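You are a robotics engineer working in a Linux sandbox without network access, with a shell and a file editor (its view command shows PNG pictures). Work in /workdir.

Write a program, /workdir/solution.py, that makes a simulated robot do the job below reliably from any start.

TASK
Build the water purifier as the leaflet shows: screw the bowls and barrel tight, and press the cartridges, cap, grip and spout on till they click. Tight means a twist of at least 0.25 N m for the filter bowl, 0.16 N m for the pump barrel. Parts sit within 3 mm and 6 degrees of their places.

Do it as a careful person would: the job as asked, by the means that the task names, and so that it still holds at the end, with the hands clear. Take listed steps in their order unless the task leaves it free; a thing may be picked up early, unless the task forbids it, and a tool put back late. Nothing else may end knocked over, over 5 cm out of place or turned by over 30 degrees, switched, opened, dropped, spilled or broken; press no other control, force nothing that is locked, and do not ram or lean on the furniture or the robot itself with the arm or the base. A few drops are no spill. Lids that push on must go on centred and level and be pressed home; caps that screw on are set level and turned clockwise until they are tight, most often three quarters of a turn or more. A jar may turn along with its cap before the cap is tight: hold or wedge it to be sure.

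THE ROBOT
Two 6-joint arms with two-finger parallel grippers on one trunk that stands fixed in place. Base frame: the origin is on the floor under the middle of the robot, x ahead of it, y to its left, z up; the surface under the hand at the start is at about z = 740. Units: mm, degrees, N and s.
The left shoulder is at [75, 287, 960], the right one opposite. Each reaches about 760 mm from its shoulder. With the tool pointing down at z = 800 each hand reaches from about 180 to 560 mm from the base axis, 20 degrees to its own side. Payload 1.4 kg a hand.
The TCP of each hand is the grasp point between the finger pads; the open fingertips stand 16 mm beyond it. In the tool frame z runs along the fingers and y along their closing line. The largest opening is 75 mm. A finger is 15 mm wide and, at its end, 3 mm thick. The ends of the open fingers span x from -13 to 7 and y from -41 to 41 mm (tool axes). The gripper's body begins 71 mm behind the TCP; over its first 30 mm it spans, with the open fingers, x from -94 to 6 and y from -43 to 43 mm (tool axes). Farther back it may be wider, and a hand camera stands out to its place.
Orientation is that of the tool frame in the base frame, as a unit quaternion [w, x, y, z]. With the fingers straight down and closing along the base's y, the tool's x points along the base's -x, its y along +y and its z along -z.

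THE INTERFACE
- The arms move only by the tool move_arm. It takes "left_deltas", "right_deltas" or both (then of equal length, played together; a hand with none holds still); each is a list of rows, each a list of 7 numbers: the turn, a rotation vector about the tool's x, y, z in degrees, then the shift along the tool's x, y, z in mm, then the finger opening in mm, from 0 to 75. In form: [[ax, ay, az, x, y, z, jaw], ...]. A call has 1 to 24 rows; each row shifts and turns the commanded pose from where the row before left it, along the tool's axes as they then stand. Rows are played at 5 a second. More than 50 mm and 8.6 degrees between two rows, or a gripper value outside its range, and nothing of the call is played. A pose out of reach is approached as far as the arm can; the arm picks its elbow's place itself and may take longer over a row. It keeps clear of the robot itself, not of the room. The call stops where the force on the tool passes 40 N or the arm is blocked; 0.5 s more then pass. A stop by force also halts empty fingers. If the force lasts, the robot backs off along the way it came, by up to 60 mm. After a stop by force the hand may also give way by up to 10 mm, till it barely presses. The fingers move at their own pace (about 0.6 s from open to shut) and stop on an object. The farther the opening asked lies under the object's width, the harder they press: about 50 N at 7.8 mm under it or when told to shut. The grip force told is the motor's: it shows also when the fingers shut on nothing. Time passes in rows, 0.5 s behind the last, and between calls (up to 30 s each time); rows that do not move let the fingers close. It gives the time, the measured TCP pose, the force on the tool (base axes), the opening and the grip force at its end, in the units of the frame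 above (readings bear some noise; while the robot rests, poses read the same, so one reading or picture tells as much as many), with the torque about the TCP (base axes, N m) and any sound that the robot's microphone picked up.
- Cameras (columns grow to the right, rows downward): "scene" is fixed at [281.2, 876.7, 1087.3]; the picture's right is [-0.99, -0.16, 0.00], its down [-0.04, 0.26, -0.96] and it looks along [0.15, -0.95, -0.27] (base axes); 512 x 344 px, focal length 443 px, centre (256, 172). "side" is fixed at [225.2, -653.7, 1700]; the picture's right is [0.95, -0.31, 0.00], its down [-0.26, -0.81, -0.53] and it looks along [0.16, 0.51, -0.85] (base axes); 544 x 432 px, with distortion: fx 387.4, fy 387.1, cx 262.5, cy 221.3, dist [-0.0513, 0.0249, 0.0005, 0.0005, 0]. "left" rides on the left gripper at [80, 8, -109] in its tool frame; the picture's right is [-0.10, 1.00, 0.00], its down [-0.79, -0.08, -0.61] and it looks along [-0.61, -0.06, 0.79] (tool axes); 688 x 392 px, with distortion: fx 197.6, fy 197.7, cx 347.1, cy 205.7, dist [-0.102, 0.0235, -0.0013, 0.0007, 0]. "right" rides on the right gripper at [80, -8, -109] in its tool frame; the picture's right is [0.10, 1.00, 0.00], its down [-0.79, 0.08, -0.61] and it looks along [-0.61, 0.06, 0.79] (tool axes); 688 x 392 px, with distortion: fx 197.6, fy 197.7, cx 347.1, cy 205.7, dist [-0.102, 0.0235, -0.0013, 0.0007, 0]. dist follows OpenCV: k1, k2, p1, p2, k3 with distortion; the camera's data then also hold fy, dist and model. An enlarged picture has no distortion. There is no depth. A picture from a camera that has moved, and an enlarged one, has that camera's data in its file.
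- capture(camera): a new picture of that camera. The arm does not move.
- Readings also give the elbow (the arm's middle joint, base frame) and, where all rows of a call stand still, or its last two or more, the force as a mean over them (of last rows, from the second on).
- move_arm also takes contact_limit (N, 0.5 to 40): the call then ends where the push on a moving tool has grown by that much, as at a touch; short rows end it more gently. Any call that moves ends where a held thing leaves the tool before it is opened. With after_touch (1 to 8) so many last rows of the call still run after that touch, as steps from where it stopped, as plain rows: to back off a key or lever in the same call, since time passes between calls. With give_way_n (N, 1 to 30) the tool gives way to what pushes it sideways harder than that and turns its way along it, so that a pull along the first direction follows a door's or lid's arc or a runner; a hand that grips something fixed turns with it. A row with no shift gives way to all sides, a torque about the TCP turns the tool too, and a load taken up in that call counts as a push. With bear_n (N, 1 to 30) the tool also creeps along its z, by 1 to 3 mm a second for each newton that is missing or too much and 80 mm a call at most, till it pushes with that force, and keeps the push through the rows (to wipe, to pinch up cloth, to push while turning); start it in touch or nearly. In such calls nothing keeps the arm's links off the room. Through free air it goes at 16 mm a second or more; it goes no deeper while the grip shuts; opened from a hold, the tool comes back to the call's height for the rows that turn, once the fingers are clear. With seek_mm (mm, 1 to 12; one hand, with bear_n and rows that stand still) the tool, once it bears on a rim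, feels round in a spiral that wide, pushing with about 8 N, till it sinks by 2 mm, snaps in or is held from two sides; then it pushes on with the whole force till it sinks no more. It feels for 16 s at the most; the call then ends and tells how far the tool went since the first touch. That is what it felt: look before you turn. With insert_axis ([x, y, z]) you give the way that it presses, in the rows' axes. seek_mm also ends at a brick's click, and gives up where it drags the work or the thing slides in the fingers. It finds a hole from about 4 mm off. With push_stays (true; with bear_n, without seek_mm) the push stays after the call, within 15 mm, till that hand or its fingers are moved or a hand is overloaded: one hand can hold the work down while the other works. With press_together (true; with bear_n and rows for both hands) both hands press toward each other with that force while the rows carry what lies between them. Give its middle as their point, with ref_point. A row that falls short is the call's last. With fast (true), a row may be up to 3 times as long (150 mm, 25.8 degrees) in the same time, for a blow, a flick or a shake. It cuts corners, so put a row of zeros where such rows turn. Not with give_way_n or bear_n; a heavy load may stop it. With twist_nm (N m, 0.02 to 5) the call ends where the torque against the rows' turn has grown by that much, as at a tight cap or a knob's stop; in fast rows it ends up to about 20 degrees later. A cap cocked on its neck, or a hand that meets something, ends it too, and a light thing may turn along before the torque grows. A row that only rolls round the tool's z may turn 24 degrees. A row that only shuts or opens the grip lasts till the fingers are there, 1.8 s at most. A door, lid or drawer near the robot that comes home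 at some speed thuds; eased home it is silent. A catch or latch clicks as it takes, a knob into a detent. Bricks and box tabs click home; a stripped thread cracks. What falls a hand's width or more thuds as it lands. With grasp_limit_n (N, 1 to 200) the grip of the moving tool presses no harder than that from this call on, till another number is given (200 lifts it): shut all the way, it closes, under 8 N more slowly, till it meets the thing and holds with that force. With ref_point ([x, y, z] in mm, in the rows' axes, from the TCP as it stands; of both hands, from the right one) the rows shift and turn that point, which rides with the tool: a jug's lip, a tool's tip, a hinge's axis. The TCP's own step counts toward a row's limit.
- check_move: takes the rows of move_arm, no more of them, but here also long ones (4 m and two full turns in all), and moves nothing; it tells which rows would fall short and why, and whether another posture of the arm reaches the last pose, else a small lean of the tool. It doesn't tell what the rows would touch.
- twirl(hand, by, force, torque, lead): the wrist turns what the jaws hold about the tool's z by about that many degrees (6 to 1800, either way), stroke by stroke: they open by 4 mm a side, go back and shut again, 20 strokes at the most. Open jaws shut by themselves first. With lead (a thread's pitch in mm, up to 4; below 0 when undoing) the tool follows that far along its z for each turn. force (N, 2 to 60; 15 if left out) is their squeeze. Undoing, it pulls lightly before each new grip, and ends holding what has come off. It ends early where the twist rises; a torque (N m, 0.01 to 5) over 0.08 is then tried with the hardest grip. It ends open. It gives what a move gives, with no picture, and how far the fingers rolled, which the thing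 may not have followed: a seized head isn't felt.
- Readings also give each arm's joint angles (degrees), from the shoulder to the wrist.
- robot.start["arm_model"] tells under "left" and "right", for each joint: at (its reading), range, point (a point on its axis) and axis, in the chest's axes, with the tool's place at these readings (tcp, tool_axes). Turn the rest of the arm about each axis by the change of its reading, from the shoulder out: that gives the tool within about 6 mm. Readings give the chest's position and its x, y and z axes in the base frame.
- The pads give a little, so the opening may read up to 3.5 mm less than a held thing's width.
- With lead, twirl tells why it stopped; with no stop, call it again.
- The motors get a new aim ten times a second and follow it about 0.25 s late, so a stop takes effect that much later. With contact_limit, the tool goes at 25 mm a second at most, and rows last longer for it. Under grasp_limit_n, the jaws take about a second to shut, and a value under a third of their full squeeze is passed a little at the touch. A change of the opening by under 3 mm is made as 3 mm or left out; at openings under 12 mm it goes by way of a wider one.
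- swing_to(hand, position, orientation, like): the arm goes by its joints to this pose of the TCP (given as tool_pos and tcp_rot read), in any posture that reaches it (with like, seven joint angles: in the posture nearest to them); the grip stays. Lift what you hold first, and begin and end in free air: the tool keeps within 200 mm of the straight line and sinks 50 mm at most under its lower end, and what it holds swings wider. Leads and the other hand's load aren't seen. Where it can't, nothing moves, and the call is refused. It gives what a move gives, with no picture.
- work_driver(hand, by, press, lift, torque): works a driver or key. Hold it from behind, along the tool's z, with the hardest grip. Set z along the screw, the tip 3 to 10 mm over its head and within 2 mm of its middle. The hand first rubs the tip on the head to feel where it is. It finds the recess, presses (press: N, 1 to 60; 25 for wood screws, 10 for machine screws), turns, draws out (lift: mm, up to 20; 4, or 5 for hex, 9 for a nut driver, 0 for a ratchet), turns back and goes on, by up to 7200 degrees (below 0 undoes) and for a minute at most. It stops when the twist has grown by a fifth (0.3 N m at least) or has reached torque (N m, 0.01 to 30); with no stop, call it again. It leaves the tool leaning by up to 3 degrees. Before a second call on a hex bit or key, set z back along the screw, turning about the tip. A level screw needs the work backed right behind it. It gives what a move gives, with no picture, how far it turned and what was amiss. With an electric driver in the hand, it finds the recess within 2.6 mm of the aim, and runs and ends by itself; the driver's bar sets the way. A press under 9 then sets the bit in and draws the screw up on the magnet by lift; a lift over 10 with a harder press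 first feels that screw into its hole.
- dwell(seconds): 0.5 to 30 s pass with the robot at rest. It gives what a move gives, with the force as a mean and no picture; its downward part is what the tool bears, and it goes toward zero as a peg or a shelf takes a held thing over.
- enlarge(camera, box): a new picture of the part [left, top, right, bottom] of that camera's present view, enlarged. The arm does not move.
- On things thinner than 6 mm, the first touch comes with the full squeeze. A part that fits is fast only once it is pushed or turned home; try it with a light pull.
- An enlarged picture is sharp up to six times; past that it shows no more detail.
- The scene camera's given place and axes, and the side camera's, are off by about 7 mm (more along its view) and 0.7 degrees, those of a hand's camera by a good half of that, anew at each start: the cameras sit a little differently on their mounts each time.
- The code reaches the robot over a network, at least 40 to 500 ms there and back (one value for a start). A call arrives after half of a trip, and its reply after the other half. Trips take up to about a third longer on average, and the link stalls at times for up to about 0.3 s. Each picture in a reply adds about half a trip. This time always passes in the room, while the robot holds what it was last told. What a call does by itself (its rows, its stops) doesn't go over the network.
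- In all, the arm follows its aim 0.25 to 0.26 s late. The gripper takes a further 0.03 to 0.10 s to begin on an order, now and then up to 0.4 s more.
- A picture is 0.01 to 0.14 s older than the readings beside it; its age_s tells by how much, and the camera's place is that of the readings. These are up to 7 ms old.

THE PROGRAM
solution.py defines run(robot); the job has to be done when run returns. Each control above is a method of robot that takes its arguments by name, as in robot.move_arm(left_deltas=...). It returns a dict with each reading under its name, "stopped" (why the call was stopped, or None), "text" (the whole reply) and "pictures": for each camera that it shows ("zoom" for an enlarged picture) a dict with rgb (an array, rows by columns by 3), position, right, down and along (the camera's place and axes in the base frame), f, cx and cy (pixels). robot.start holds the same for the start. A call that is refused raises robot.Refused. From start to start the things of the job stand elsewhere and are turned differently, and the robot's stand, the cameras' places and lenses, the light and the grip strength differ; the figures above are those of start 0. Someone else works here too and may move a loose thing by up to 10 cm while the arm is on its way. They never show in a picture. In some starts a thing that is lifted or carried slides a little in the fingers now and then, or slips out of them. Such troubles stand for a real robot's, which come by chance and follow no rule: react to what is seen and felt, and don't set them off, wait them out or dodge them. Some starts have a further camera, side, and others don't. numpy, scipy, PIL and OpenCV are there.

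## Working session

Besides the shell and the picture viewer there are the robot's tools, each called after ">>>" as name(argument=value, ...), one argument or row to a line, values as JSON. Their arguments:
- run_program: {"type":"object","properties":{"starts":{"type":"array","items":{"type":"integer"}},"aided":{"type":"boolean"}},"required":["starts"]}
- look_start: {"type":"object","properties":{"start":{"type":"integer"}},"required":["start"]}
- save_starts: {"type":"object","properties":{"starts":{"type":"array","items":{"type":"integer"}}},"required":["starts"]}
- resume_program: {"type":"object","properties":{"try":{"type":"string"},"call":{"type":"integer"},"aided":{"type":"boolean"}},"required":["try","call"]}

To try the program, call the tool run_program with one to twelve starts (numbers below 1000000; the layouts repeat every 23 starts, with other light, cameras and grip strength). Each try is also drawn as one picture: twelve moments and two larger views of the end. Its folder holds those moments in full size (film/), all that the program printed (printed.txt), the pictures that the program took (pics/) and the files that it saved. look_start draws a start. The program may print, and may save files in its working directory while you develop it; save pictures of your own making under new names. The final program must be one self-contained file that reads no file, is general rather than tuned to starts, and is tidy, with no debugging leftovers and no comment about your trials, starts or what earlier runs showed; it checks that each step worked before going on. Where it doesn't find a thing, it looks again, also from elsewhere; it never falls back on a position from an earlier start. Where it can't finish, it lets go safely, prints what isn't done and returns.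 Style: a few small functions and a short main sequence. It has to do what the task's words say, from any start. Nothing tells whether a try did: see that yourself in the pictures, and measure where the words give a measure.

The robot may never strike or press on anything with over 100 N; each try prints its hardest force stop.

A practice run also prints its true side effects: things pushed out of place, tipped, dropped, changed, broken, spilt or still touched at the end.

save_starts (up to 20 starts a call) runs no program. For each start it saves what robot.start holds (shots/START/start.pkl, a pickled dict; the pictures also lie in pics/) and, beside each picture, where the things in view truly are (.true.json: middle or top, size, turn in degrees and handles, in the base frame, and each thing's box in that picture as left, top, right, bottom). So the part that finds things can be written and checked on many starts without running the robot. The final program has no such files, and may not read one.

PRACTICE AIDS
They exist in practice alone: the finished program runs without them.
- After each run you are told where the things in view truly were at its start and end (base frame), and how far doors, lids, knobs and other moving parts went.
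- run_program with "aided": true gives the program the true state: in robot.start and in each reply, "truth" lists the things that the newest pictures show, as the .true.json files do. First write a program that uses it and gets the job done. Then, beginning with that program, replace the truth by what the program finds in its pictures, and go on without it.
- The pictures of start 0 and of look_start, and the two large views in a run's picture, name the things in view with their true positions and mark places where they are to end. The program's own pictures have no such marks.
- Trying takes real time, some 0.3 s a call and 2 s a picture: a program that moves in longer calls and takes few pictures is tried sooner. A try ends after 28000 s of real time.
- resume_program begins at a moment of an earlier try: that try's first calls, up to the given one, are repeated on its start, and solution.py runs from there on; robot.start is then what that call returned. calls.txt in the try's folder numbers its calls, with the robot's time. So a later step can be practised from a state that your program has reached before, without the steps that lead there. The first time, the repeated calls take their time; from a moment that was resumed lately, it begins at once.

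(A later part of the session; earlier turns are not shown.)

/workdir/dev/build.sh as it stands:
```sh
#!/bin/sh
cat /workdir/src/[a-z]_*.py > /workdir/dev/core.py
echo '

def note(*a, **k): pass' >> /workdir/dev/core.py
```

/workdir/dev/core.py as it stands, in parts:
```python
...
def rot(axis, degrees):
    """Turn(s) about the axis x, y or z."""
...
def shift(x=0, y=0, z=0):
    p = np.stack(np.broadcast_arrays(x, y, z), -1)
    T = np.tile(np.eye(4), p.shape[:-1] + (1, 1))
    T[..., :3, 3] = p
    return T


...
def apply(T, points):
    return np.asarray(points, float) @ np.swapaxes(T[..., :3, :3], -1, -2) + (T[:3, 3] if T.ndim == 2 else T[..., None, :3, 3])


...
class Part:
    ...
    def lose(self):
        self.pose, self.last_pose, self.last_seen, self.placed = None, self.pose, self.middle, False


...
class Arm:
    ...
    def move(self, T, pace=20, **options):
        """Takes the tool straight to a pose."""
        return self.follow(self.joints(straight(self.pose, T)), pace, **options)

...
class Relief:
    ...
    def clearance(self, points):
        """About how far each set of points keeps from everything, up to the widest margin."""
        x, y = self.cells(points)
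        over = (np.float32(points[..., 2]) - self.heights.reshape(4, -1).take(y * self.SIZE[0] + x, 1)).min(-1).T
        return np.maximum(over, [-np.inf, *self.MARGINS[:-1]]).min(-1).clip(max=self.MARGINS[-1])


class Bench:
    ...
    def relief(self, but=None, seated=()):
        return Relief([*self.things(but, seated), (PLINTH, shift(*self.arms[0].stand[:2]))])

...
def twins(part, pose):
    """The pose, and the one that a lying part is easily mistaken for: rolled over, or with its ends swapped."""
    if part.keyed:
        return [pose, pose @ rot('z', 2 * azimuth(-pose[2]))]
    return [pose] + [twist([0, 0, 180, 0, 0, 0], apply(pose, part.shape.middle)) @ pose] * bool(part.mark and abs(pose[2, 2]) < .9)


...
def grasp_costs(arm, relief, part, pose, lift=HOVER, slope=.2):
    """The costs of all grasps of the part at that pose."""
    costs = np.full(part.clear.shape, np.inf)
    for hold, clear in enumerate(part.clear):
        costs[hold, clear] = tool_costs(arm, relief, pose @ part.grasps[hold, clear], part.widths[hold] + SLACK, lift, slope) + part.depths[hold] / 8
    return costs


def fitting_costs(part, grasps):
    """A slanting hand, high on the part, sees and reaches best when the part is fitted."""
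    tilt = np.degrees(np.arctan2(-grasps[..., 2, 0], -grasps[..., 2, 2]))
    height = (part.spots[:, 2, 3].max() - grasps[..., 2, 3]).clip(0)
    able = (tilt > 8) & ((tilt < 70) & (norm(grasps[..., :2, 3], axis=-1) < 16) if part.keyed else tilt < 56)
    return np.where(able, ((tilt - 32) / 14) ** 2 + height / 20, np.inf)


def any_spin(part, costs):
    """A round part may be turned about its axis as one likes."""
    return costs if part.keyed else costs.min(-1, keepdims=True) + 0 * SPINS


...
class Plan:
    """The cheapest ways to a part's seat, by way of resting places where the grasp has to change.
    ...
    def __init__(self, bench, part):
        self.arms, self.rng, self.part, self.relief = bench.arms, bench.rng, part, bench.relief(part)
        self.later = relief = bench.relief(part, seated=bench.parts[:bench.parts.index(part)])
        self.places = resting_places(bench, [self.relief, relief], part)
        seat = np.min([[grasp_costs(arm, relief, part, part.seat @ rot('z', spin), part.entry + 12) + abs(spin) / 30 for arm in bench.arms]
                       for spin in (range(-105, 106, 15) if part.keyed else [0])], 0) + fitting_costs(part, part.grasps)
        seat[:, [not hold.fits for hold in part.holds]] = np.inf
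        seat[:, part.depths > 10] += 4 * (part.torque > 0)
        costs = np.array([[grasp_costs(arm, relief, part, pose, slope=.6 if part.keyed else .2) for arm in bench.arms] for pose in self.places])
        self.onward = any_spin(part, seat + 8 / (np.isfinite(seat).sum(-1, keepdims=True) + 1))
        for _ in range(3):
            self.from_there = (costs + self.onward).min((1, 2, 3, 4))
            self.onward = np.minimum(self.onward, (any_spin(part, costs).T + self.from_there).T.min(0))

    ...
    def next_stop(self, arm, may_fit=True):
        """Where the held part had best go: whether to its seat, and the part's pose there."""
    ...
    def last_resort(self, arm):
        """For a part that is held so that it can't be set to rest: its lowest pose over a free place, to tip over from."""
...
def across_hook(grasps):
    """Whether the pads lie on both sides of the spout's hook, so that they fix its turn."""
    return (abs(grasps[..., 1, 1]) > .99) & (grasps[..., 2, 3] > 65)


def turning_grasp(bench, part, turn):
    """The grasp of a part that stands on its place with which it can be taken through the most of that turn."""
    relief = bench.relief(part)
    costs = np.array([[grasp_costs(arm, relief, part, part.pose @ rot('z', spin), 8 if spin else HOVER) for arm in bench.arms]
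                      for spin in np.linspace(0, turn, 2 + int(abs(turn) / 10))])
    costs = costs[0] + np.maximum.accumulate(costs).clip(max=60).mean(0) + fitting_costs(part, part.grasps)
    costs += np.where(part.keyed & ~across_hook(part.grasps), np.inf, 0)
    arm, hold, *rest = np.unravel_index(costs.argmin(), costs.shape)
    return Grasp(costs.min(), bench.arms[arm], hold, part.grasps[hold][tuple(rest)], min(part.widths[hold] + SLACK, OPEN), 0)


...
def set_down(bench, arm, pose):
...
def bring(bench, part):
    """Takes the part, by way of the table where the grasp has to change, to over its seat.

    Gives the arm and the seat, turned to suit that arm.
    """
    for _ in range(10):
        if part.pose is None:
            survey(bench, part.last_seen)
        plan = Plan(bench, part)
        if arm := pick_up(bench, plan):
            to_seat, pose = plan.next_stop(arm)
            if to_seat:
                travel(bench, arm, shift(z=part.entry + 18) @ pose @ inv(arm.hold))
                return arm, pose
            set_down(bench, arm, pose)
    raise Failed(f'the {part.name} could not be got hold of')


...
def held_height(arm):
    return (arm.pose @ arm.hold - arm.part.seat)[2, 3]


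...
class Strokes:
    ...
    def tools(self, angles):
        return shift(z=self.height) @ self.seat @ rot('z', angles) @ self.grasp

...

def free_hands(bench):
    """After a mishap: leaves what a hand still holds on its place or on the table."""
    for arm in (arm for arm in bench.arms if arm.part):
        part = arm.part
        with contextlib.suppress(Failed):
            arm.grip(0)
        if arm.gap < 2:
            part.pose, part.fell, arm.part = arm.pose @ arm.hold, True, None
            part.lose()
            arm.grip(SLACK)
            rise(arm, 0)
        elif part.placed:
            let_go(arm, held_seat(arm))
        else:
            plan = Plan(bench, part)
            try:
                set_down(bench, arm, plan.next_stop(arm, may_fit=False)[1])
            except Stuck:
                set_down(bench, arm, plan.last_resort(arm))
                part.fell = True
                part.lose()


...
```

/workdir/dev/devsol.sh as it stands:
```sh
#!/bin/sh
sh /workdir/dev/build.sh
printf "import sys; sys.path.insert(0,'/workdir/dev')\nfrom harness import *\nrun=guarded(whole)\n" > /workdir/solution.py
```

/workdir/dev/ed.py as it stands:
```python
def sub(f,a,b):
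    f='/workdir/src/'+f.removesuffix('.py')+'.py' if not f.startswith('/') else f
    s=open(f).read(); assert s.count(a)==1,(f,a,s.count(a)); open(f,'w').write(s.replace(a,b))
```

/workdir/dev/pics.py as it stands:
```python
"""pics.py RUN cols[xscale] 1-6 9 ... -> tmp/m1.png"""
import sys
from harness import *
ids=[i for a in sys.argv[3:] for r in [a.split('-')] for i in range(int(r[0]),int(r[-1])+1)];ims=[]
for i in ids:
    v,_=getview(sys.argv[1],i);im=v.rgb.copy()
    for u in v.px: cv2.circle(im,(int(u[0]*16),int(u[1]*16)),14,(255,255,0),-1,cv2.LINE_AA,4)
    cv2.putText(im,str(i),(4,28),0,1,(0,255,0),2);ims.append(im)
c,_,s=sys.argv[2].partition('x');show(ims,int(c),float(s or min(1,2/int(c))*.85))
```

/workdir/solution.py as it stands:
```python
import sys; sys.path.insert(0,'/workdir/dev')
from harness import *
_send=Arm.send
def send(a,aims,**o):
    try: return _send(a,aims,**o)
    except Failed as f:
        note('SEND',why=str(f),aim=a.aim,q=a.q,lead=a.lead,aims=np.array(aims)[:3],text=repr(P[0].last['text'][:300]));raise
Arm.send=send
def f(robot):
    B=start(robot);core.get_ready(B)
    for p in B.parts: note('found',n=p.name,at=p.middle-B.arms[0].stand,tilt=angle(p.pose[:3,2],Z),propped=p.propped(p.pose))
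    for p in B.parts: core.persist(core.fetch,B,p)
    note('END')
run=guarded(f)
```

View /workdir/tmp/m1.png

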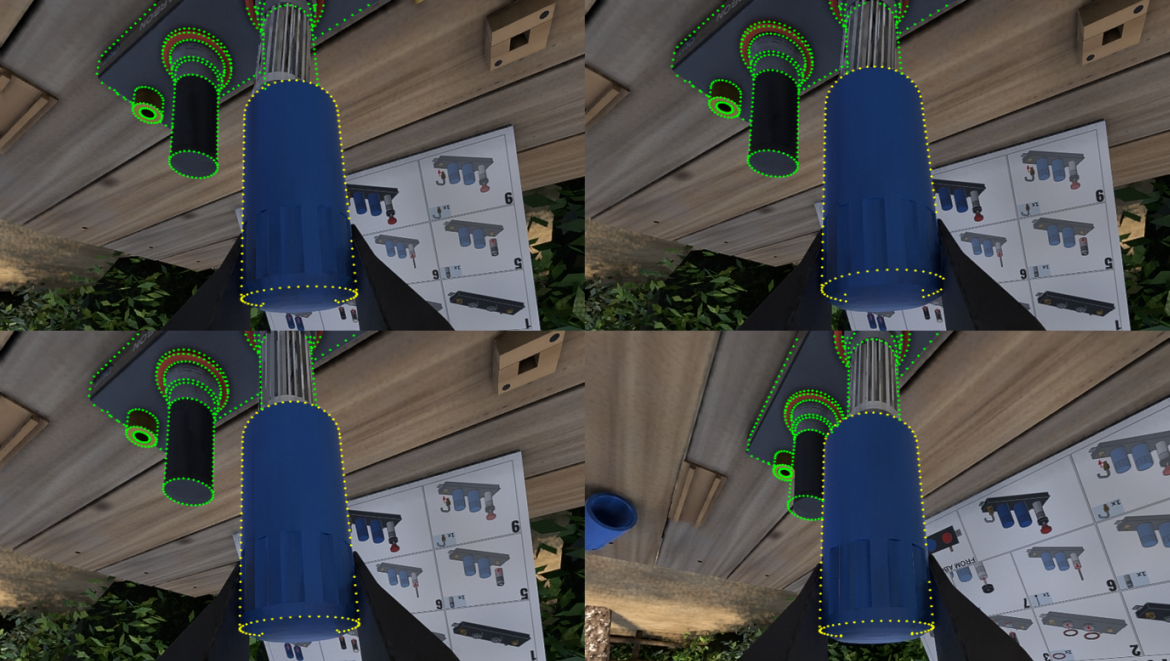

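```bash
cd /workdir/dev; python3 - <<'E'
import ed
ed.sub('h_plan','''def any_spin(part, costs):''','''def sight_costs(arm, relief, part, tools):
    """What it costs, at each of these poses of the tool, that something stands between the camera and the part's seat."""
    mouth = apply(part.seat, part.mouths[-1][0] * Z)
    rays = (tools @ arm.mount)[..., :3, 3].reshape(-1, 1, 3) - mouth
    gaps = relief.clearance(mouth + rays * np.linspace(.4, 1, 7)[:, None])
    return (8 - gaps.clip(-4) / 2).reshape(tools.shape[:-2])


def any_spin(part, costs):''')
ed.sub('h_plan','''        seat = np.min([[grasp_costs(arm, relief, part, part.seat @ rot('z', spin), part.entry + 12) + abs(spin) / 30 for arm in bench.arms]
                       for spin in (range(-105, 106, 15) if part.keyed else [0])], 0) + fitting_costs(part, part.grasps)
''','''        seats = {spin: part.seat @ rot('z', spin) for spin in (range(-105, 106, 15) if part.keyed else [0])}
        seat = np.min([[grasp_costs(arm, relief, part, pose, part.entry + 12) + sight_costs(arm, relief, part, pose @ part.grasps) + abs(spin) / 30
                        for arm in bench.arms] for spin, pose in seats.items()], 0) + fitting_costs(part, part.grasps)
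''')
ed.sub('h_plan','''        if part.keyed:
            costs[0] += np.where(abs(spins) > 115''','''        costs[0] += sight_costs(arm, self.relief, part, tools[0])
        if part.keyed:
            costs[0] += np.where(abs(spins) > 115''')
ed.sub('h_plan','''    costs += np.where(part.keyed & ~across_hook(part.grasps), np.inf, 0)''','''    costs += [sight_costs(arm, relief, part, part.pose @ part.grasps) for arm in bench.arms]
    costs += np.where(part.keyed & ~across_hook(part.grasps), np.inf, 0)''')
ed.sub('k_main','''        else:
            plan = Plan(bench, part)
            try:
                set_down(bench, arm, plan.next_stop(arm, may_fit=False)[1])
            except Stuck:
                set_down(bench, arm, plan.last_resort(arm))
                part.fell = True
                part.lose()
''','''        else:
            put_aside(bench, arm)
''')
ed.sub('k_main','''def free_hands(bench):''','''def put_aside(bench, arm):
    """Lifts the held part straight off what it was to go onto, and leaves it on the table."""
    part, plan = arm.part, Plan(bench, arm.part)
    if norm((arm.pose @ arm.hold - part.seat)[:2, 3]) < 25 and held_height(arm) < part.entry + 10:
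        with contextlib.suppress(Failed):
            arm.move(shift(z=part.entry + 15 - held_height(arm)) @ arm.pose, 8)
    try:
        set_down(bench, arm, plan.next_stop(arm, may_fit=False)[1])
    except Stuck:
        set_down(bench, arm, plan.last_resort(arm))
        part.fell = True
        part.lose()


def free_hands(bench):''')
E
sh build.sh; sed -n 60,90p dry.py; nproc; time (for s in 0 1 2 3 4 5 6 7 20 21 22 23; do echo $s; done | xargs -P 4 -n 1 env OMP_NUM_THREADS=1 python3 dry.py | cut -c1-260)
```

```text
            n=len(L)
            if verbose: print('===',step.__name__,p.name)
            try: persist(step,B,p)
            finally:
                if len(L)>n: L.insert(n,' '+(p.name[:3].upper() if step is install else p.name[:3])+':')
        for a in B.arms: travel(B,a,a.pose_at(parking(a)))
    except Failed as f: ok='FAIL'
    except Exception: ok='EXC '+traceback.format_exc()[-400:]
    print(seed,ok,'%ds'%(time.time()-t),''.join(k if n==1 or len(k)<3 and 0 else k+'*%d'%n for k,g in itertools.groupby(L) for n in [len(list(g))]),flush=True);return B
LET=core.let_go
if __name__=='__main__':
    for s in sys.argv[1:]: dry(int(s.strip('v')),'v' in s)
2
1 OK 117s  bow:g~ SEA:g SEA:g SED:g CAR:g*2 BOW:g*3 BOW:g BAR:g*2 PIS:g~ CAP:g GRI:g SPO:g~g*2
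0 OK 135s  SEA:g SEA:g SED:g~g CAR:g*2 BOW:g*2 BOW:g*2 BAR:g*3 PIS:g CAP:g GRI:g SPO:g*3
2 OK 144s  bow:g~ gri:r*2g SEA:g SEA:g SED:g*2~ CAR:g*2 BOW:g*2 BOW:g*2~ BAR:g*2 PIS:g CAP:g GRI:g SPO:g*3
3 OK 158s  sed:g SEA:g[seal has hooked on its boss @fasten>work_seal_down]g SEA:g SED:g~g CAR:[right arm cannot reach there @place>bring>pick_up>take>move>follow]g*2~ BOW:g*3 BOW:g*2 BAR:g*2~g~ PIS:g CAP:g GRI:g SPO:g*3
4 OK 133s  bar:g cap:g SEA:g SEA:g SED:g*2 CAR:g*2 BOW:g~g BOW:g*2 BAR:g*4 PIS:g CAP:g GRI:g SPO:g*3
5 OK 128s  spo:g SEA:g SEA:g SED:g*2 CAR:g*2 BOW:g*3 BOW:g*2 BAR:g~g*3 PIS:g CAP:g~ GRI:g SPO:g*2
7 OK 120s  SEA:g SEA:g SED:g*2 CAR:g BOW:g*3 BOW:g*2 BAR:g~g PIS:g CAP:g GRI:g~ SPO:g~g*2
6 OK 138s  car:g bar:g gri:g spo:g SEA:g SEA:g SED:g*2 CAR:g*2 BOW:g*2 BOW:g*3 BAR:g~g*2 PIS:g~ CAP:g[hand could not be lined up @place>enter>line_up]g GRI:g SPO:g~g
21 OK 127s  sed:g cap:g SEA:g SEA:g SED:g CAR:g*2 BOW:g*5 BOW:g*2 BAR:g*2 PIS:g~ CAP:g GRI:g SPO:g*2
20 OK 141s  spo:rg SEA:g SEA:g SED:g*3 CAR:g BOW:g*2 BOW:g*2 BAR:g~g*3 PIS:g CAP:g GRI:g SPO:g*2
23 OK 120s  car:g SEA:g SEA:g SED:g CAR:g*2 BOW:g*2 BOW:g~g*2 BAR:g~g*2 PIS:g CAP:g GRI:g SPO:g~g~g
22 OK 124s  car:g cap:g~[cap is held so that it can go nowhere @next_stop] SEA:g SEA:g SED:g CAR:g*2 BOW:g~g*2 BOW:g*2 BAR:g*2 PIS:g CAP:g GRI:g SPO:g~g*2
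real	7m29.680s
user	14m27.323s
sys	0m20.425s
```

```bash
cd /workdir; sh dev/devsol.sh; cat solution.py; rm -rf tmp/src_059; cp -r src tmp/src_059; df -h . | tail -1
```

```text
import sys; sys.path.insert(0,'/workdir/dev')
from harness import *
run=guarded(whole)
/dev/vda        252G   11G   72G  13% /
```

>>> run_program(
  starts=[153,154,155,159,138,139,141,142,144,145,146,147],
)

```text
start 153: the program ran to its end; ended at 1904 s after 1137 calls; force stops 0; side effects: none; picture: runs/059_start153/film.png
truly, at the start (base frame, mm): bowl seal middle [450.0, -338.0, 752.0], turned -90.0 degrees; bowl seal middle [450.0, -422.0, 752.0], turned -90.0 degrees; pump piston middle [560.0, 160.0, 806.0], turned -90.0 degrees; sediment cartridge middle [729.0, -469.0, 756.0], turned -116.0 degrees; carbon cartridge middle [590.0, -502.0, 756.0], turned -4.0 degrees; filter bowl middle [523.0, -313.0, 767.0], turned 91.0 degrees; filter bowl middle [455.0, -528.0, 767.0], turned 160.0 degrees; pump barrel middle [399.0, 99.0, 756.0], turned -177.0 degrees; barrel cap middle [665.0, 170.0, 747.0], turned -145.0 degrees; pump grip middle [465.0, 180.0, 755.0], turned -36.0 degrees; purifier spout middle [427.0, -145.0, 747.0], turned 0.0 degrees
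truly, at the end (base frame, mm): bowl seal middle [509.0, -56.0, 768.0], turned -77.0 degrees; bowl seal middle [510.0, -140.0, 768.0], turned -60.0 degrees; pump piston middle [510.0, 25.0, 842.0], turned -106.0 degrees; sediment cartridge middle [509.0, -56.0, 824.0], turned 158.0 degrees; carbon cartridge middle [510.0, -141.0, 824.0], turned -114.0 degrees; filter bowl middle [510.0, -55.0, 824.0], turned 179.0 degrees; filter bowl middle [510.0, -140.0, 824.0], turned -141.0 degrees; pump barrel middle [510.0, 25.0, 816.0], turned 145.0 degrees; barrel cap middle [510.0, 25.0, 865.0], turned -164.0 degrees; pump grip middle [510.0, 25.0, 909.0], turned 4.0 degrees; purifier spout middle [510.0, -225.0, 811.0], turned -89.0 degrees
The purifier is built.

start 154: the program ran to its end; ended at 1857 s after 1069 calls; force stops 0; side effects: none; picture: runs/059_start154/film.png
truly, at the start (base frame, mm): bowl seal middle [450.0, -338.0, 752.0], turned -90.0 degrees; bowl seal middle [450.0, -422.0, 752.0], turned -90.0 degrees; pump piston middle [560.0, 160.0, 806.0], turned -90.0 degrees; sediment cartridge middle [712.0, -348.0, 756.0], turned 88.0 degrees; carbon cartridge middle [381.0, -228.0, 756.0], turned 138.0 degrees; filter bowl middle [611.0, -214.0, 767.0], turned 162.0 degrees; filter bowl middle [555.0, -375.0, 767.0], turned 134.0 degrees; pump barrel middle [561.0, 110.0, 756.0], turned -1.0 degrees; barrel cap middle [397.0, -14.0, 747.0], turned 17.0 degrees; pump grip middle [269.0, 192.0, 755.0], turned -89.0 degrees; purifier spout middle [473.0, 164.0, 747.0], turned 91.0 degrees
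truly, at the end (base frame, mm): bowl seal middle [510.0, -55.0, 768.0], turned -74.0 degrees; bowl seal middle [509.0, -140.0, 768.0], turned -95.0 degrees; pump piston middle [510.0, 25.0, 842.0], turned -106.0 degrees; sediment cartridge middle [510.0, -56.0, 825.0], turned -79.0 degrees; carbon cartridge middle [511.0, -140.0, 824.0], turned -124.0 degrees; filter bowl middle [510.0, -55.0, 824.0], turned 130.0 degrees; filter bowl middle [510.0, -140.0, 824.0], turned -101.0 degrees; pump barrel middle [510.0, 25.0, 816.0], turned -86.0 degrees; barrel cap middle [510.0, 25.0, 865.0], turned 69.0 degrees; pump grip middle [510.0, 25.0, 909.0], turned -23.0 degrees; purifier spout middle [510.0, -225.0, 811.0], turned -89.0 degrees
The purifier is built.

start 155: the program ran to its end; ended at 2399 s after 1072 calls; force stops 1, the hardest at 40 N; side effects: none; picture: runs/059_start155/film.png
truly, at the start (base frame, mm): bowl seal middle [450.0, -238.0, 752.0], turned -90.0 degrees; bowl seal middle [450.0, -322.0, 752.0], turned -90.0 degrees; pump piston middle [560.0, 260.0, 806.0], turned -90.0 degrees; sediment cartridge middle [577.0, -229.0, 756.0], turned 19.0 degrees; carbon cartridge middle [656.0, -108.0, 756.0], turned -166.0 degrees; filter bowl middle [747.0, -345.0, 767.0], turned 112.0 degrees; filter bowl middle [647.0, -19.0, 767.0], turned 172.0 degrees; pump barrel middle [429.0, 115.0, 756.0], turned -90.0 degrees; barrel cap middle [308.0, 179.0, 747.0], turned -5.0 degrees; pump grip middle [321.0, 358.0, 755.0], turned -168.0 degrees; purifier spout middle [431.0, 301.0, 747.0], turned -130.0 degrees
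truly, at the end (base frame, mm): bowl seal middle [509.0, -40.0, 768.0], turned -76.0 degrees; bowl seal middle [509.0, 45.0, 768.0], turned -76.0 degrees; pump piston middle [510.0, 125.0, 842.0], turned -110.0 degrees; sediment cartridge middle [511.0, 44.0, 824.0], turned 119.0 degrees; carbon cartridge middle [510.0, -41.0, 824.0], turned -117.0 degrees; filter bowl middle [510.0, -40.0, 824.0], turned 133.0 degrees; filter bowl middle [510.0, 45.0, 824.0], turned -138.0 degrees; pump barrel middle [510.0, 125.0, 816.0], turned 141.0 degrees; barrel cap middle [510.0, 125.0, 865.0], turned 60.0 degrees; pump grip middle [510.0, 125.0, 909.0], turned -122.0 degrees; purifier spout middle [510.0, -125.0, 811.0], turned -90.0 degrees
The purifier is built.

start 159: the program ran to its end; ended at 2131 s after 1116 calls; force stops 0; side effects: none; picture: runs/059_start159/film.png
truly, at the start (base frame, mm): bowl seal middle [450.0, -238.0, 752.0], turned -90.0 degrees; bowl seal middle [450.0, -322.0, 752.0], turned -90.0 degrees; pump piston middle [560.0, 260.0, 806.0], turned -90.0 degrees; sediment cartridge middle [330.0, -160.0, 756.0], turned 0.0 degrees; carbon cartridge middle [569.0, -66.0, 756.0], turned -98.0 degrees; filter bowl middle [676.0, -229.0, 767.0], turned 157.0 degrees; filter bowl middle [587.0, -339.0, 767.0], turned 5.0 degrees; pump barrel middle [421.0, 240.0, 756.0], turned 16.0 degrees; barrel cap middle [478.0, 322.0, 747.0], turned -70.0 degrees; pump grip middle [567.0, 411.0, 755.0], turned -110.0 degrees; purifier spout middle [551.0, 91.0, 761.0], turned -140.0 degrees
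truly, at the end (base frame, mm): bowl seal middle [510.0, -40.0, 768.0], turned -18.0 degrees; bowl seal middle [510.0, 45.0, 768.0], turned -73.0 degrees; pump piston middle [510.0, 125.0, 842.0], turned -109.0 degrees; sediment cartridge middle [510.0, 44.0, 825.0], turned -39.0 degrees; carbon cartridge middle [510.0, -40.0, 824.0], turned 165.0 degrees; filter bowl middle [510.0, 45.0, 824.0], turned -50.0 degrees; filter bowl middle [510.0, -40.0, 824.0], turned -11.0 degrees; pump barrel middle [510.0, 125.0, 816.0], turned 154.0 degrees; barrel cap middle [510.0, 125.0, 865.0], turned -29.0 degrees; pump grip middle [510.0, 125.0, 909.0], turned -140.0 degrees; purifier spout middle [510.0, -125.0, 811.0], turned -91.0 degrees
The purifier is built.

start 138: the program ran to its end; ended at 1798 s after 1034 calls; force stops 0; side effects: none; picture: runs/059_start138/film.png
truly, at the start (base frame, mm): bowl seal middle [450.0, -288.0, 752.0], turned -90.0 degrees; bowl seal middle [450.0, -372.0, 752.0], turned -90.0 degrees; pump piston middle [560.0, 210.0, 806.0], turned -90.0 degrees; sediment cartridge middle [383.0, -9.0, 756.0], turned -63.0 degrees; carbon cartridge middle [615.0, 27.0, 756.0], turned -49.0 degrees; filter bowl middle [381.0, -492.0, 767.0], turned 25.0 degrees; filter bowl middle [543.0, -371.0, 767.0], turned 85.0 degrees; pump barrel middle [302.0, 174.0, 756.0], turned -18.0 degrees; barrel cap middle [380.0, 353.0, 747.0], turned 163.0 degrees; pump grip middle [415.0, 178.0, 755.0], turned -10.0 degrees; purifier spout middle [672.0, -201.0, 747.0], turned -150.0 degrees
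truly, at the end (base frame, mm): bowl seal middle [509.0, -90.0, 768.0], turned -44.0 degrees; bowl seal middle [509.0, -6.0, 768.0], turned -48.0 degrees; pump piston middle [510.0, 75.0, 842.0], turned -102.0 degrees; sediment cartridge middle [510.0, -6.0, 824.0], turned -166.0 degrees; carbon cartridge middle [511.0, -90.0, 824.0], turned -178.0 degrees; filter bowl middle [510.0, -90.0, 824.0], turned -133.0 degrees; filter bowl middle [510.0, -5.0, 824.0], turned 129.0 degrees; pump barrel middle [510.0, 75.0, 816.0], turned 171.0 degrees; barrel cap middle [510.0, 75.0, 865.0], turned 134.0 degrees; pump grip middle [510.0, 75.0, 909.0], turned 45.0 degrees; purifier spout middle [509.0, -175.0, 811.0], turned -92.0 degrees
The purifier is built.

start 139: the program ran to its end; ended at 1955 s after 1177 calls; force stops 0; side effects: none; picture: runs/059_start139/film.png
truly, at the start (base frame, mm): bowl seal middle [450.0, -188.0, 752.0], turned -90.0 degrees; bowl seal middle [450.0, -272.0, 752.0], turned -90.0 degrees; pump piston middle [560.0, 310.0, 806.0], turned -90.0 degrees; sediment cartridge middle [422.0, -71.0, 756.0], turned 31.0 degrees; carbon cartridge middle [568.0, -220.0, 756.0], turned -117.0 degrees; filter bowl middle [622.0, 120.0, 767.0], turned -17.0 degrees; filter bowl middle [630.0, 9.0, 767.0], turned 8.0 degrees; pump barrel middle [521.0, 251.0, 756.0], turned -17.0 degrees; barrel cap middle [369.0, 370.0, 747.0], turned -33.0 degrees; pump grip middle [512.0, 403.0, 755.0], turned 12.0 degrees; purifier spout middle [426.0, 53.0, 747.0], turned 78.0 degrees
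truly, at the end (base frame, mm): bowl seal middle [510.0, 95.0, 768.0], turned -127.0 degrees; bowl seal middle [510.0, 10.0, 768.0], turned -62.0 degrees; pump piston middle [510.0, 175.0, 842.0], turned -89.0 degrees; sediment cartridge middle [509.0, 95.0, 824.0], turned -97.0 degrees; carbon cartridge middle [511.0, 9.0, 824.0], turned -70.0 degrees; filter bowl middle [510.0, 10.0, 824.0], turned 3.0 degrees; filter bowl middle [510.0, 95.0, 824.0], turned -1.0 degrees; pump barrel middle [510.0, 175.0, 816.0], turned 111.0 degrees; barrel cap middle [510.0, 175.0, 865.0], turned -159.0 degrees; pump grip middle [510.0, 175.0, 909.0], turned 22.0 degrees; purifier spout middle [510.0, -75.0, 811.0], turned -91.0 degrees
Trying again: the hand could not be lined up.
The purifier is built.

start 141: the program ran to its end; ended at 1972 s after 1201 calls; force stops 0; side effects: none; picture: runs/059_start141/film.png
truly, at the start (base frame, mm): bowl seal middle [450.0, -88.0, 752.0], turned -90.0 degrees; bowl seal middle [450.0, -172.0, 752.0], turned -90.0 degrees; pump piston middle [560.0, 410.0, 806.0], turned -90.0 degrees; sediment cartridge middle [645.0, 24.0, 756.0], turned 123.0 degrees; carbon cartridge middle [623.0, -245.0, 756.0], turned -66.0 degrees; filter bowl middle [416.0, 96.0, 767.0], turned -133.0 degrees; filter bowl middle [445.0, -320.0, 767.0], turned 30.0 degrees; pump barrel middle [659.0, 259.0, 756.0], turned -171.0 degrees; barrel cap middle [481.0, 410.0, 747.0], turned -114.0 degrees; pump grip middle [648.0, 429.0, 755.0], turned 29.0 degrees; purifier spout middle [369.0, 370.0, 747.0], turned 109.0 degrees
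truly, at the end (base frame, mm): bowl seal middle [510.0, 194.0, 768.0], turned -136.0 degrees; bowl seal middle [510.0, 110.0, 768.0], turned -126.0 degrees; pump piston middle [510.0, 275.0, 842.0], turned -83.0 degrees; sediment cartridge middle [510.0, 195.0, 824.0], turned -8.0 degrees; carbon cartridge middle [510.0, 109.0, 824.0], turned -147.0 degrees; filter bowl middle [510.0, 195.0, 824.0], turned -164.0 degrees; filter bowl middle [510.0, 110.0, 824.0], turned 72.0 degrees; pump barrel middle [510.0, 275.0, 816.0], turned -136.0 degrees; barrel cap middle [510.0, 275.0, 865.0], turned -48.0 degrees; pump grip middle [510.0, 275.0, 909.0], turned 14.0 degrees; purifier spout middle [510.0, 25.0, 811.0], turned -90.0 degrees
The purifier is built.

start 142: the program ran to its end; ended at 2141 s after 1180 calls; force stops 0; side effects: none; picture: runs/059_start142/film.png
truly, at the start (base frame, mm): bowl seal middle [450.0, -188.0, 752.0], turned -90.0 degrees; bowl seal middle [450.0, -272.0, 752.0], turned -90.0 degrees; pump piston middle [560.0, 310.0, 806.0], turned -90.0 degrees; sediment cartridge middle [546.0, -396.0, 756.0], turned -1.0 degrees; carbon cartridge middle [548.0, -239.0, 756.0], turned -24.0 degrees; filter bowl middle [662.0, -378.0, 767.0], turned 126.0 degrees; filter bowl middle [647.0, -210.0, 767.0], turned 103.0 degrees; pump barrel middle [661.0, 34.0, 756.0], turned -25.0 degrees; barrel cap middle [452.0, 96.0, 747.0], turned -168.0 degrees; pump grip middle [610.0, 179.0, 755.0], turned -146.0 degrees; purifier spout middle [317.0, 209.0, 747.0], turned -147.0 degrees
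truly, at the end (base frame, mm): bowl seal middle [510.0, 95.0, 768.0], turned -123.0 degrees; bowl seal middle [509.0, 9.0, 768.0], turned -67.0 degrees; pump piston middle [510.0, 175.0, 842.0], turned -84.0 degrees; sediment cartridge middle [509.0, 94.0, 824.0], turned -148.0 degrees; carbon cartridge middle [509.0, 9.0, 824.0], turned -134.0 degrees; filter bowl middle [510.0, 10.0, 824.0], turned 174.0 degrees; filter bowl middle [510.0, 95.0, 824.0], turned 55.0 degrees; pump barrel middle [510.0, 175.0, 816.0], turned 160.0 degrees; barrel cap middle [510.0, 175.0, 865.0], turned -162.0 degrees; pump grip middle [510.0, 175.0, 909.0], turned -107.0 degrees; purifier spout middle [510.0, -75.0, 811.0], turned -90.0 degrees
The purifier is built.

start 144: the program ran to its end; ended at 2661 s after 1258 calls; force stops 0; side effects: none; picture: runs/059_start144/film.png
truly, at the start (base frame, mm): bowl seal middle [450.0, -188.0, 752.0], turned -90.0 degrees; bowl seal middle [450.0, -272.0, 752.0], turned -90.0 degrees; pump piston middle [560.0, 310.0, 806.0], turned -90.0 degrees; sediment cartridge middle [311.0, -117.0, 756.0], turned 173.0 degrees; carbon cartridge middle [709.0, -66.0, 756.0], turned -12.0 degrees; filter bowl middle [649.0, 160.0, 767.0], turned -1.0 degrees; filter bowl middle [550.0, -305.0, 767.0], turned 2.0 degrees; pump barrel middle [680.0, 58.0, 756.0], turned -27.0 degrees; barrel cap middle [363.0, 279.0, 747.0], turned 75.0 degrees; pump grip middle [446.0, 123.0, 755.0], turned -127.0 degrees; purifier spout middle [582.0, -28.0, 747.0], turned -17.0 degrees
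truly, at the end (base frame, mm): bowl seal middle [510.0, 94.0, 768.0], turned -47.0 degrees; bowl seal middle [510.0, 10.0, 768.0], turned -76.0 degrees; pump piston middle [509.0, 175.0, 842.0], turned -105.0 degrees; sediment cartridge middle [509.0, 95.0, 824.0], turned -155.0 degrees; carbon cartridge middle [510.0, 10.0, 824.0], turned 180.0 degrees; filter bowl middle [510.0, 95.0, 824.0], turned 138.0 degrees; filter bowl middle [510.0, 10.0, 824.0], turned 179.0 degrees; pump barrel middle [510.0, 175.0, 816.0], turned 137.0 degrees; barrel cap middle [510.0, 175.0, 865.0], turned 130.0 degrees; pump grip middle [509.0, 175.0, 909.0], turned -151.0 degrees; purifier spout middle [582.0, -28.0, 747.0], turned -17.0 degrees; leaflet middle [875.0, 77.0, 873.0], turned -87.0 degrees
Trying again: the spout could not be got hold of.
Trying again: not to be found: spout.
Trying again: not to be found: spout.
Trying again: not to be found: spout.
EXC n k['why'] and NR[NOW[0]]>3: raise RuntimeError('dev: given up')
                                                                       ^^^^^^^^^^^^^^^^^^^^^^^^^^^^^^^^^^^
RuntimeError: dev: given up

start 145: the program ran to its end; ended at 2140 s after 1032 calls; force stops 0; side effects: none; picture: runs/059_start145/film.png
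truly, at the start (base frame, mm): bowl seal middle [450.0, -288.0, 752.0], turned -90.0 degrees; bowl seal middle [450.0, -372.0, 752.0], turned -90.0 degrees; pump piston middle [560.0, 210.0, 806.0], turned -90.0 degrees; sediment cartridge middle [398.0, -79.0, 756.0], turned -111.0 degrees; carbon cartridge middle [282.0, -100.0, 756.0], turned 150.0 degrees; filter bowl middle [608.0, -10.0, 767.0], turned -49.0 degrees; filter bowl middle [658.0, -157.0, 767.0], turned 80.0 degrees; pump barrel middle [672.0, 307.0, 756.0], turned -90.0 degrees; barrel cap middle [373.0, 239.0, 747.0], turned 6.0 degrees; pump grip middle [497.0, 429.0, 755.0], turned -146.0 degrees; purifier spout middle [379.0, 79.0, 747.0], turned 42.0 degrees
truly, at the end (base frame, mm): bowl seal middle [509.0, -90.0, 768.0], turned -41.0 degrees; bowl seal middle [509.0, -5.0, 768.0], turned -65.0 degrees; pump piston middle [510.0, 75.0, 842.0], turned -103.0 degrees; sediment cartridge middle [510.0, -6.0, 824.0], turned 0.0 degrees; carbon cartridge middle [511.0, -90.0, 824.0], turned -158.0 degrees; filter bowl middle [510.0, -5.0, 824.0], turned -73.0 degrees; filter bowl middle [510.0, -90.0, 824.0], turned -163.0 degrees; pump barrel middle [510.0, 75.0, 816.0], turned 55.0 degrees; barrel cap middle [510.0, 75.0, 865.0], turned 58.0 degrees; pump grip middle [510.0, 75.0, 909.0], turned 135.0 degrees; purifier spout middle [511.0, -175.0, 811.0], turned -87.0 degrees
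Trying again: the carbon cartridge slipped out of the fingers.
Trying again: the bowl slipped out of the fingers.
The purifier is built.

start 146: the program ran to its end; ended at 2098 s after 1156 calls; force stops 1, the hardest at 40 N; side effects: none; picture: runs/059_start146/film.png
truly, at the start (base frame, mm): bowl seal middle [450.0, -288.0, 752.0], turned -90.0 degrees; bowl seal middle [450.0, -372.0, 752.0], turned -90.0 degrees; pump piston middle [560.0, 210.0, 806.0], turned -90.0 degrees; sediment cartridge middle [777.0, -368.0, 756.0], turned -107.0 degrees; carbon cartridge middle [427.0, -133.0, 756.0], turned -5.0 degrees; filter bowl middle [571.0, -229.0, 767.0], turned 164.0 degrees; filter bowl middle [624.0, -47.0, 767.0], turned 95.0 degrees; pump barrel middle [397.0, 29.0, 756.0], turned 64.0 degrees; barrel cap middle [443.0, 198.0, 747.0], turned 37.0 degrees; pump grip middle [650.0, 211.0, 755.0], turned 32.0 degrees; purifier spout middle [490.0, 414.0, 747.0], turned -3.0 degrees
truly, at the end (base frame, mm): bowl seal middle [510.0, -5.0, 768.0], turned -39.0 degrees; bowl seal middle [510.0, -90.0, 768.0], turned -81.0 degrees; pump piston middle [510.0, 75.0, 842.0], turned -103.0 degrees; sediment cartridge middle [510.0, -5.0, 824.0], turned 57.0 degrees; carbon cartridge middle [510.0, -90.0, 824.0], turned -56.0 degrees; filter bowl middle [510.0, -90.0, 824.0], turned -178.0 degrees; filter bowl middle [510.0, -5.0, 824.0], turned -88.0 degrees; pump barrel middle [510.0, 75.0, 816.0], turned 120.0 degrees; barrel cap middle [510.0, 75.0, 865.0], turned 86.0 degrees; pump grip middle [510.0, 75.0, 909.0], turned 12.0 degrees; purifier spout middle [510.0, -175.0, 811.0], turned -90.0 degrees
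Trying again: the bowl slipped out of the fingers.
The purifier is built.

start 147: the program ran to its end; ended at 1894 s after 1116 calls; force stops 0; side effects: none; picture: runs/059_start147/film.png
truly, at the start (base frame, mm): bowl seal middle [450.0, -288.0, 752.0], turned -90.0 degrees; bowl seal middle [450.0, -372.0, 752.0], turned -90.0 degrees; pump piston middle [560.0, 210.0, 806.0], turned -90.0 degrees; sediment cartridge middle [484.0, -487.0, 756.0], turned -31.0 degrees; carbon cartridge middle [637.0, -284.0, 756.0], turned -6.0 degrees; filter bowl middle [612.0, -196.0, 767.0], turned 21.0 degrees; filter bowl middle [633.0, -411.0, 767.0], turned 118.0 degrees; pump barrel middle [296.0, -8.0, 756.0], turned 96.0 degrees; barrel cap middle [291.0, 379.0, 747.0], turned 15.0 degrees; pump grip middle [409.0, 282.0, 755.0], turned 70.0 degrees; purifier spout middle [431.0, 31.0, 747.0], turned 133.0 degrees
truly, at the end (base frame, mm): bowl seal middle [509.0, -90.0, 768.0], turned -54.0 degrees; bowl seal middle [510.0, -5.0, 768.0], turned -71.0 degrees; pump piston middle [510.0, 75.0, 842.0], turned -109.0 degrees; sediment cartridge middle [509.0, -5.0, 824.0], turned -140.0 degrees; carbon cartridge middle [510.0, -91.0, 824.0], turned -140.0 degrees; filter bowl middle [510.0, -5.0, 824.0], turned 64.0 degrees; filter bowl middle [510.0, -90.0, 824.0], turned -167.0 degrees; pump barrel middle [510.0, 75.0, 816.0], turned 154.0 degrees; barrel cap middle [510.0, 75.0, 865.0], turned 53.0 degrees; pump grip middle [510.0, 75.0, 909.0], turned 116.0 degrees; purifier spout middle [510.0, -175.0, 811.0], turned -90.0 degrees
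The purifier is built.
```

```bash
cd /workdir; grep -n "===\|RETRY\|checkpoint ready" runs/059_start144/log.txt | cut -c1-120; awk '/=== spout/{f=1} f' runs/059_start144/log.txt | cut -c1-170 | head -50; echo; awk '/=== seal/{exit} {print}' runs/059_start144/log.txt | tail -22 | cut -c1-170
```

```text
2:85 201s checkpoint ready 
45:157 371s === seal 
107:221 489s === seal 
162:274 586s === sediment cartridge 
220:338 703s === carbon cartridge 
362:476 922s === bowl 
442:628 1258s === bowl 
525:807 1643s === barrel 
590:965 2002s === piston 
625:1003 2061s === cap 
679:1054 2140s === grip 
739:1106 2230s === spout 
770:1247 2632s RETRY why=the spout could not be got hold of
771:1248 2634s RETRY why=not to be found: spout
776:1254 2652s RETRY why=not to be found: spout
781:1258 2660s RETRY why=not to be found: spout
791:    note('RETRY', why=str(failure))
1106 2230s === spout 
1106 2230s grasp part=spout cost=35.40 arm=right hold=4 askew=0 gap=22.60 tilt=-163.43
1109 2241s look_again #249 score=0.36 mark=1.00 off=[-0.0 0.0 0.2 -4.3 3.3 0.6]
1112 2245s look_again #250 score=0.15 mark=1.00 off=[-0.0 -0.0 0.8 12.2 -10.3 0.4]
1119 2262s grasp part=spout cost=40.65 arm=right hold=4 askew=0 gap=22.60 tilt=-163.43
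1121 2276s look_again #251 score=0.32 mark=1.00 off=[0.0 0.0 -1.0 -0.2 -0.2 -0.1]
1124 2280s look_again #252 score=0.08 mark=1.00 off=[0.0 -0.0 8.8 19.7 1.4 -0.3]
1128 2286s grasp part=spout cost=45.71 arm=right hold=4 askew=0 gap=22.60 tilt=-163.43
1130 2300s look_again #253 score=0.35 mark=1.00 off=[-0.1 -0.0 0.6 -3.0 1.2 0.4]
1133 2304s look_again #254 score=0.09 mark=-1.00 off=[0.0 0.0 0.1 14.2 -5.4 -0.0]
1137 2310s grasp part=spout cost=51.26 arm=right hold=4 askew=0 gap=22.60 tilt=-163.43
1139 2324s look_again #255 score=0.34 mark=1.00 off=[-0.1 -0.0 -0.1 -3.2 1.2 0.7]
1142 2328s look_again #256 score=0.11 mark=1.00 off=[0.0 0.0 -17.6 10.9 2.7 -0.3]
1146 2334s grasp part=spout cost=59.05 arm=right hold=4 askew=0 gap=22.60 tilt=-163.43
1148 2348s look_again #257 score=0.34 mark=1.00 off=[-0.0 0.0 -0.0 -2.5 1.6 0.0]
1151 2352s look_again #258 score=0.13 mark=-1.00 off=[0.0 0.0 4.0 14.4 -11.6 -0.1]
1155 2359s grasp part=spout cost=64.47 arm=right hold=4 askew=0 gap=22.60 tilt=-163.43
1157 2373s look_again #259 score=0.36 mark=1.00 off=[0.0 0.0 0.2 -2.1 1.0 -0.1]
1160 2377s look_again #260 score=0.11 mark=1.00 off=[-0.0 -0.1 -2.3 15.6 -9.7 -0.3]
1186 2456s grasp part=spout cost=70.10 arm=right hold=4 askew=0 gap=22.60 tilt=-163.43
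1189 2466s look_again #261 score=0.37 mark=1.00 off=[-0.0 0.0 -0.4 -1.7 1.0 0.3]
1192 2470s look_again #262 score=0.11 mark=1.00 off=[0.0 -0.1 0.6 12.3 -6.7 0.1]
1199 2488s grasp part=spout cost=76.67 arm=right hold=4 askew=0 gap=22.60 tilt=-163.43
1201 2503s look_again #263 score=0.32 mark=1.00 off=[0.0 0.1 0.8 -1.0 2.8 -0.0]
1204 2507s look_again #264 score=0.13 mark=-1.00 off=[0.1 0.0 7.1 14.7 -10.7 -1.2]
1208 2513s grasp part=spout cost=81.82 arm=right hold=4 askew=0 gap=22.60 tilt=-163.43
1210 2526s look_again #265 score=0.34 mark=1.00 off=[-0.0 0.0 0.1 -2.2 2.0 0.3]
1213 2530s look_again #266 score=0.09 mark=-1.00 off=[-0.0 -0.0 9.4 10.4 -6.2 0.4]
1240 2616s grasp part=spout cost=87.38 arm=right hold=4 askew=0 gap=22.60 tilt=-163.43
1243 2626s look_again #267 score=0.38 mark=1.00 off=[-0.0 0.1 0.9 -1.0 4.5 0.1]
1246 2630s look_again #268 score=0.13 mark=1.00 off=[-0.0 -0.0 12.2 -0.1 -7.9 -0.3]
1247 2632s RETRY why=the spout could not be got hold of
1248 2634s RETRY why=not to be found: spout
1252 2647s sight #269 met=0.66 off=[0.1 0.3 -0.1 -0.9 -1.9 0.8]
1252 2647s placed #270 met=0.18 off=[-0.0 0.0 74.2 -0.3 -0.7 0.7]
1254 2652s sight #271 met=0.76 off=[-0.2 0.3 -0.1 -0.6 0.0 -2.2]
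1254 2652s placed #272 met=0.12 off=[-0.1 0.1 74.7 -0.3 -0.7 11.7]
1254 2652s RETRY why=not to be found: spout
1256 2656s sight #273 met=0.75 off=[-0.0 0.8 -0.3 2.7 -1.3 -0.6]
1256 2656s placed #274 met=0.17 off=[0.0 -0.0 70.5 0.3 0.7 1.1]
1258 2660s sight #275 met=0.77 off=[-0.2 -0.0 -0.1 -0.8 -0.2 -1.3]
1258 2660s placed #276 met=0.15 off=[0.1 -0.0 71.0 0.1 0.5 1.0]
1258 2660s RETRY why=not to be found: spout
1258 2660s EXC robot);core.run(P[0]);note('END')
                      ~~~~~~~~^^^^^^
  File "/workdir/dev/core.py", line 1798, in run
    persist(step, bench, part)
    ~~~~~~~^^^^^^^^^^^^^^^^^^^
  File "/workdir/dev/harness.py", line 84, in persist
    _persist(step,B,p)

123 304s look_again #11 score=0.56 mark=1.13 off=[0.0 0.1 0.0 -0.5 0.0 -0.1]
124 307s at grasp off=[0.2 0.2 0.2 0.5 0.4 0.5] stopped=None
125 309s gripped gap=30.80 width=32.50
127 311s hold #12 met=0.84 off=[0.9 -1.0 1.3 -3.6 -2.9 -1.6] slid=[0.7 -1.2 1.1 -3.0 -0.3 -0.8]
130 320s hold #13 met=0.69 off=[0.0 0.1 0.0 0.2 0.0 0.0] slid=[0.7 -1.1 1.1 -2.9 -0.2 -0.9]
132 324s push F=0 left=7.60 at=[-0.2 -0.3 0.2 -0.1 1.3] read=[1.0 0.0 -0.1]
133 326s push F=0.00 left=5.95 at=[-0.3 -0.7 0.1 0.9 0.5] read=[-4.0 -0.3 0.2]
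134 327s push F=0.85 left=5.76 at=[-0.7 -0.3 0.5 0.9 -0.1] read=[-1.5 0.4 3.4]
135 328s push F=1.00 left=5.90 at=[-0.7 -0.3 0.4 0.9 -0.7] read=[-0.6 -0.9 0.8]
136 330s set down off=[0.7 -1.4 0.7 2.0 1.3 2.6]
138 333s grasp part=grip cost=7.45 arm=left hold=0 askew=0 gap=56 tilt=35.00
140 343s look_again #14 score=0.66 mark=1 off=[0.1 0.0 0.0 1.5 -0.5 -0.8]
143 347s look_again #15 score=0.53 mark=1 off=[0.0 0.0 0.0 0.7 1.9 -0.7]
144 349s at grasp off=[0.3 -0.2 0.1 -0.9 -0.7 -0.5] stopped=None
145 351s gripped gap=41.00 width=42
147 353s hold #16 met=0.62 off=[0.5 -1.9 -0.3 -0.7 -0.6 -0.6] slid=[0.2 -1.6 -0.4 1.0 -0.3 -0.5]
149 358s hold #17 met=0.58 off=[0.0 -0.5 -0.0 -0.2 -0.0 0.0] slid=[0.2 -2.1 -0.4 0.9 -0.3 -0.6]
151 362s push F=0 left=6.91 at=[-0.1 0.2 -0.1 -1.3 -0.2] read=[0.5 -0.1 0.7]
152 363s push F=0.00 left=3.04 at=[-0.1 0.1 0.0 0.0 0.0] read=[-0.5 -0.4 2.2]
153 365s push F=0.00 left=2.94 at=[-0.1 0.1 0.0 0.1 0.1] read=[0.2 0.0 4.8]
154 366s push F=1.00 left=3.09 at=[-0.1 -0.1 -0.2 0.3 -0.8] read=[-0.8 -0.5 5.7]
155 367s set down off=[-0.1 0.0 -0.1 -0.6 -0.7 -0.8]
```

```bash
cd /workdir; for r in 155 146; do echo == $r; grep -n -B4 -A3 "stopped=.*[fF]orce" runs/059_start$r/log.txt | cut -c1-200 | head -24; done; echo == 139; grep -B40 "RETRY" runs/059_start139/log.txt | grep -E "===|line up|RETRY|grasp" | cut -c1-150
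```

```text
== 155
121-247 569s push F=12.73 left=11.17 at=[-0.1 0.4 0.2 -0.5 -0.1] read=[2.1 1.0 14.0]
122-248 570s push F=12.59 left=10.34 at=[-0.1 0.5 0.2 -0.7 -0.4] read=[-2.2 -0.8 13.5]
123-249 572s push F=15.25 left=9.88 at=[-0.0 0.7 0.3 -1.3 -0.2] read=[-4.5 -2.3 17.8]
124-250 574s push F=18.52 left=9.09 at=[-0.2 0.7 0.3 -1.3 -1.0] read=[-3.2 -1.7 21.4]
125:251 576s ! stopped=stopped in row 2 (right hand): the force on the tool passed its limit at 40 N (the readings are from after the stop); the commanded pose is now the measured one sound=['stopped 
126-251 576s push F=20.00 left=2.37 at=[0.4 0.2 0.2 0.8 1.5] read=[1.6 -0.7 0.5]
127-254 580s sight #46 met=0.56 off=[0.0 -0.1 -0.2 -2.0 1.2 1.7]
128-254 580s seal #47 met=0.92 at=[0.0 0.8 1.8] tilt=0.31 az=-78.77
== 146
45-217 459s push F=15.73 left=9.49 at=[0.3 0.4 0.4 -1.2 0.1] read=[-2.3 -1.8 18.7]
46-218 460s push F=19.73 left=7.15 at=[0.3 0.7 0.4 -2.9 0.1] read=[-0.1 1.1 21.9]
47-219 461s push F=19.98 left=6.90 at=[0.3 0.8 0.4 -3.1 -0.4] read=[0.3 0.3 23.3]
48-220 462s push F=20.00 left=5.09 at=[0.2 0.9 0.4 -3.4 -0.2] read=[-0.9 -0.4 22.4]
49:221 464s ! stopped=stopped in row 2 (right hand): the force on the tool passed its limit at 40 N (the readings are from after the stop); the commanded pose is now the measured one sound=['stopped i
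50-221 464s push F=20.00 left=1.51 at=[0.8 -0.0 0.5 1.6 3.2] read=[1.9 1.9 0.0]
51-224 466s sight #22 met=0.75 off=[-0.1 -0.1 0.1 -1.1 2.3 1.8]
52-224 466s seal #23 met=0.91 at=[0.5 0.1 1.9] tilt=0.20 az=-130.19
== 139
372 637s line up off=[-0.4 0.0 -0.2 1.6 -0.3 0.6]
374 640s line up off=[0.0 0.2 0.1 1.4 -0.4 0.7]
376 643s line up off=[-0.2 -0.2 0.2 1.3 -0.3 0.9]
378 646s line up off=[-0.1 -0.3 -0.0 1.3 -0.3 0.7]
380 649s line up off=[-0.1 -0.1 -0.2 1.4 -0.4 0.5]
382 652s line up off=[0.1 -0.6 0.3 1.7 -0.4 0.9]
384 655s line up off=[-0.1 0.2 -0.1 1.4 -0.4 0.7]
386 658s line up off=[-0.2 0.2 -0.1 1.4 -0.3 0.5]
388 660s line up off=[-0.0 -0.5 0.0 1.4 -0.4 0.5]
390 663s line up off=[0.2 -0.0 -0.0 1.9 0.2 0.4]
392 666s line up off=[-0.3 -0.1 0.3 1.7 0.1 0.7]
394 669s line up off=[-0.3 -0.3 0.1 1.8 0.2 0.6]
394 669s RETRY why=the hand could not be lined up
```

```bash
cd /workdir/dev; python3 pics.py 059_start144 2 249-252
```

```text
(no output)
```

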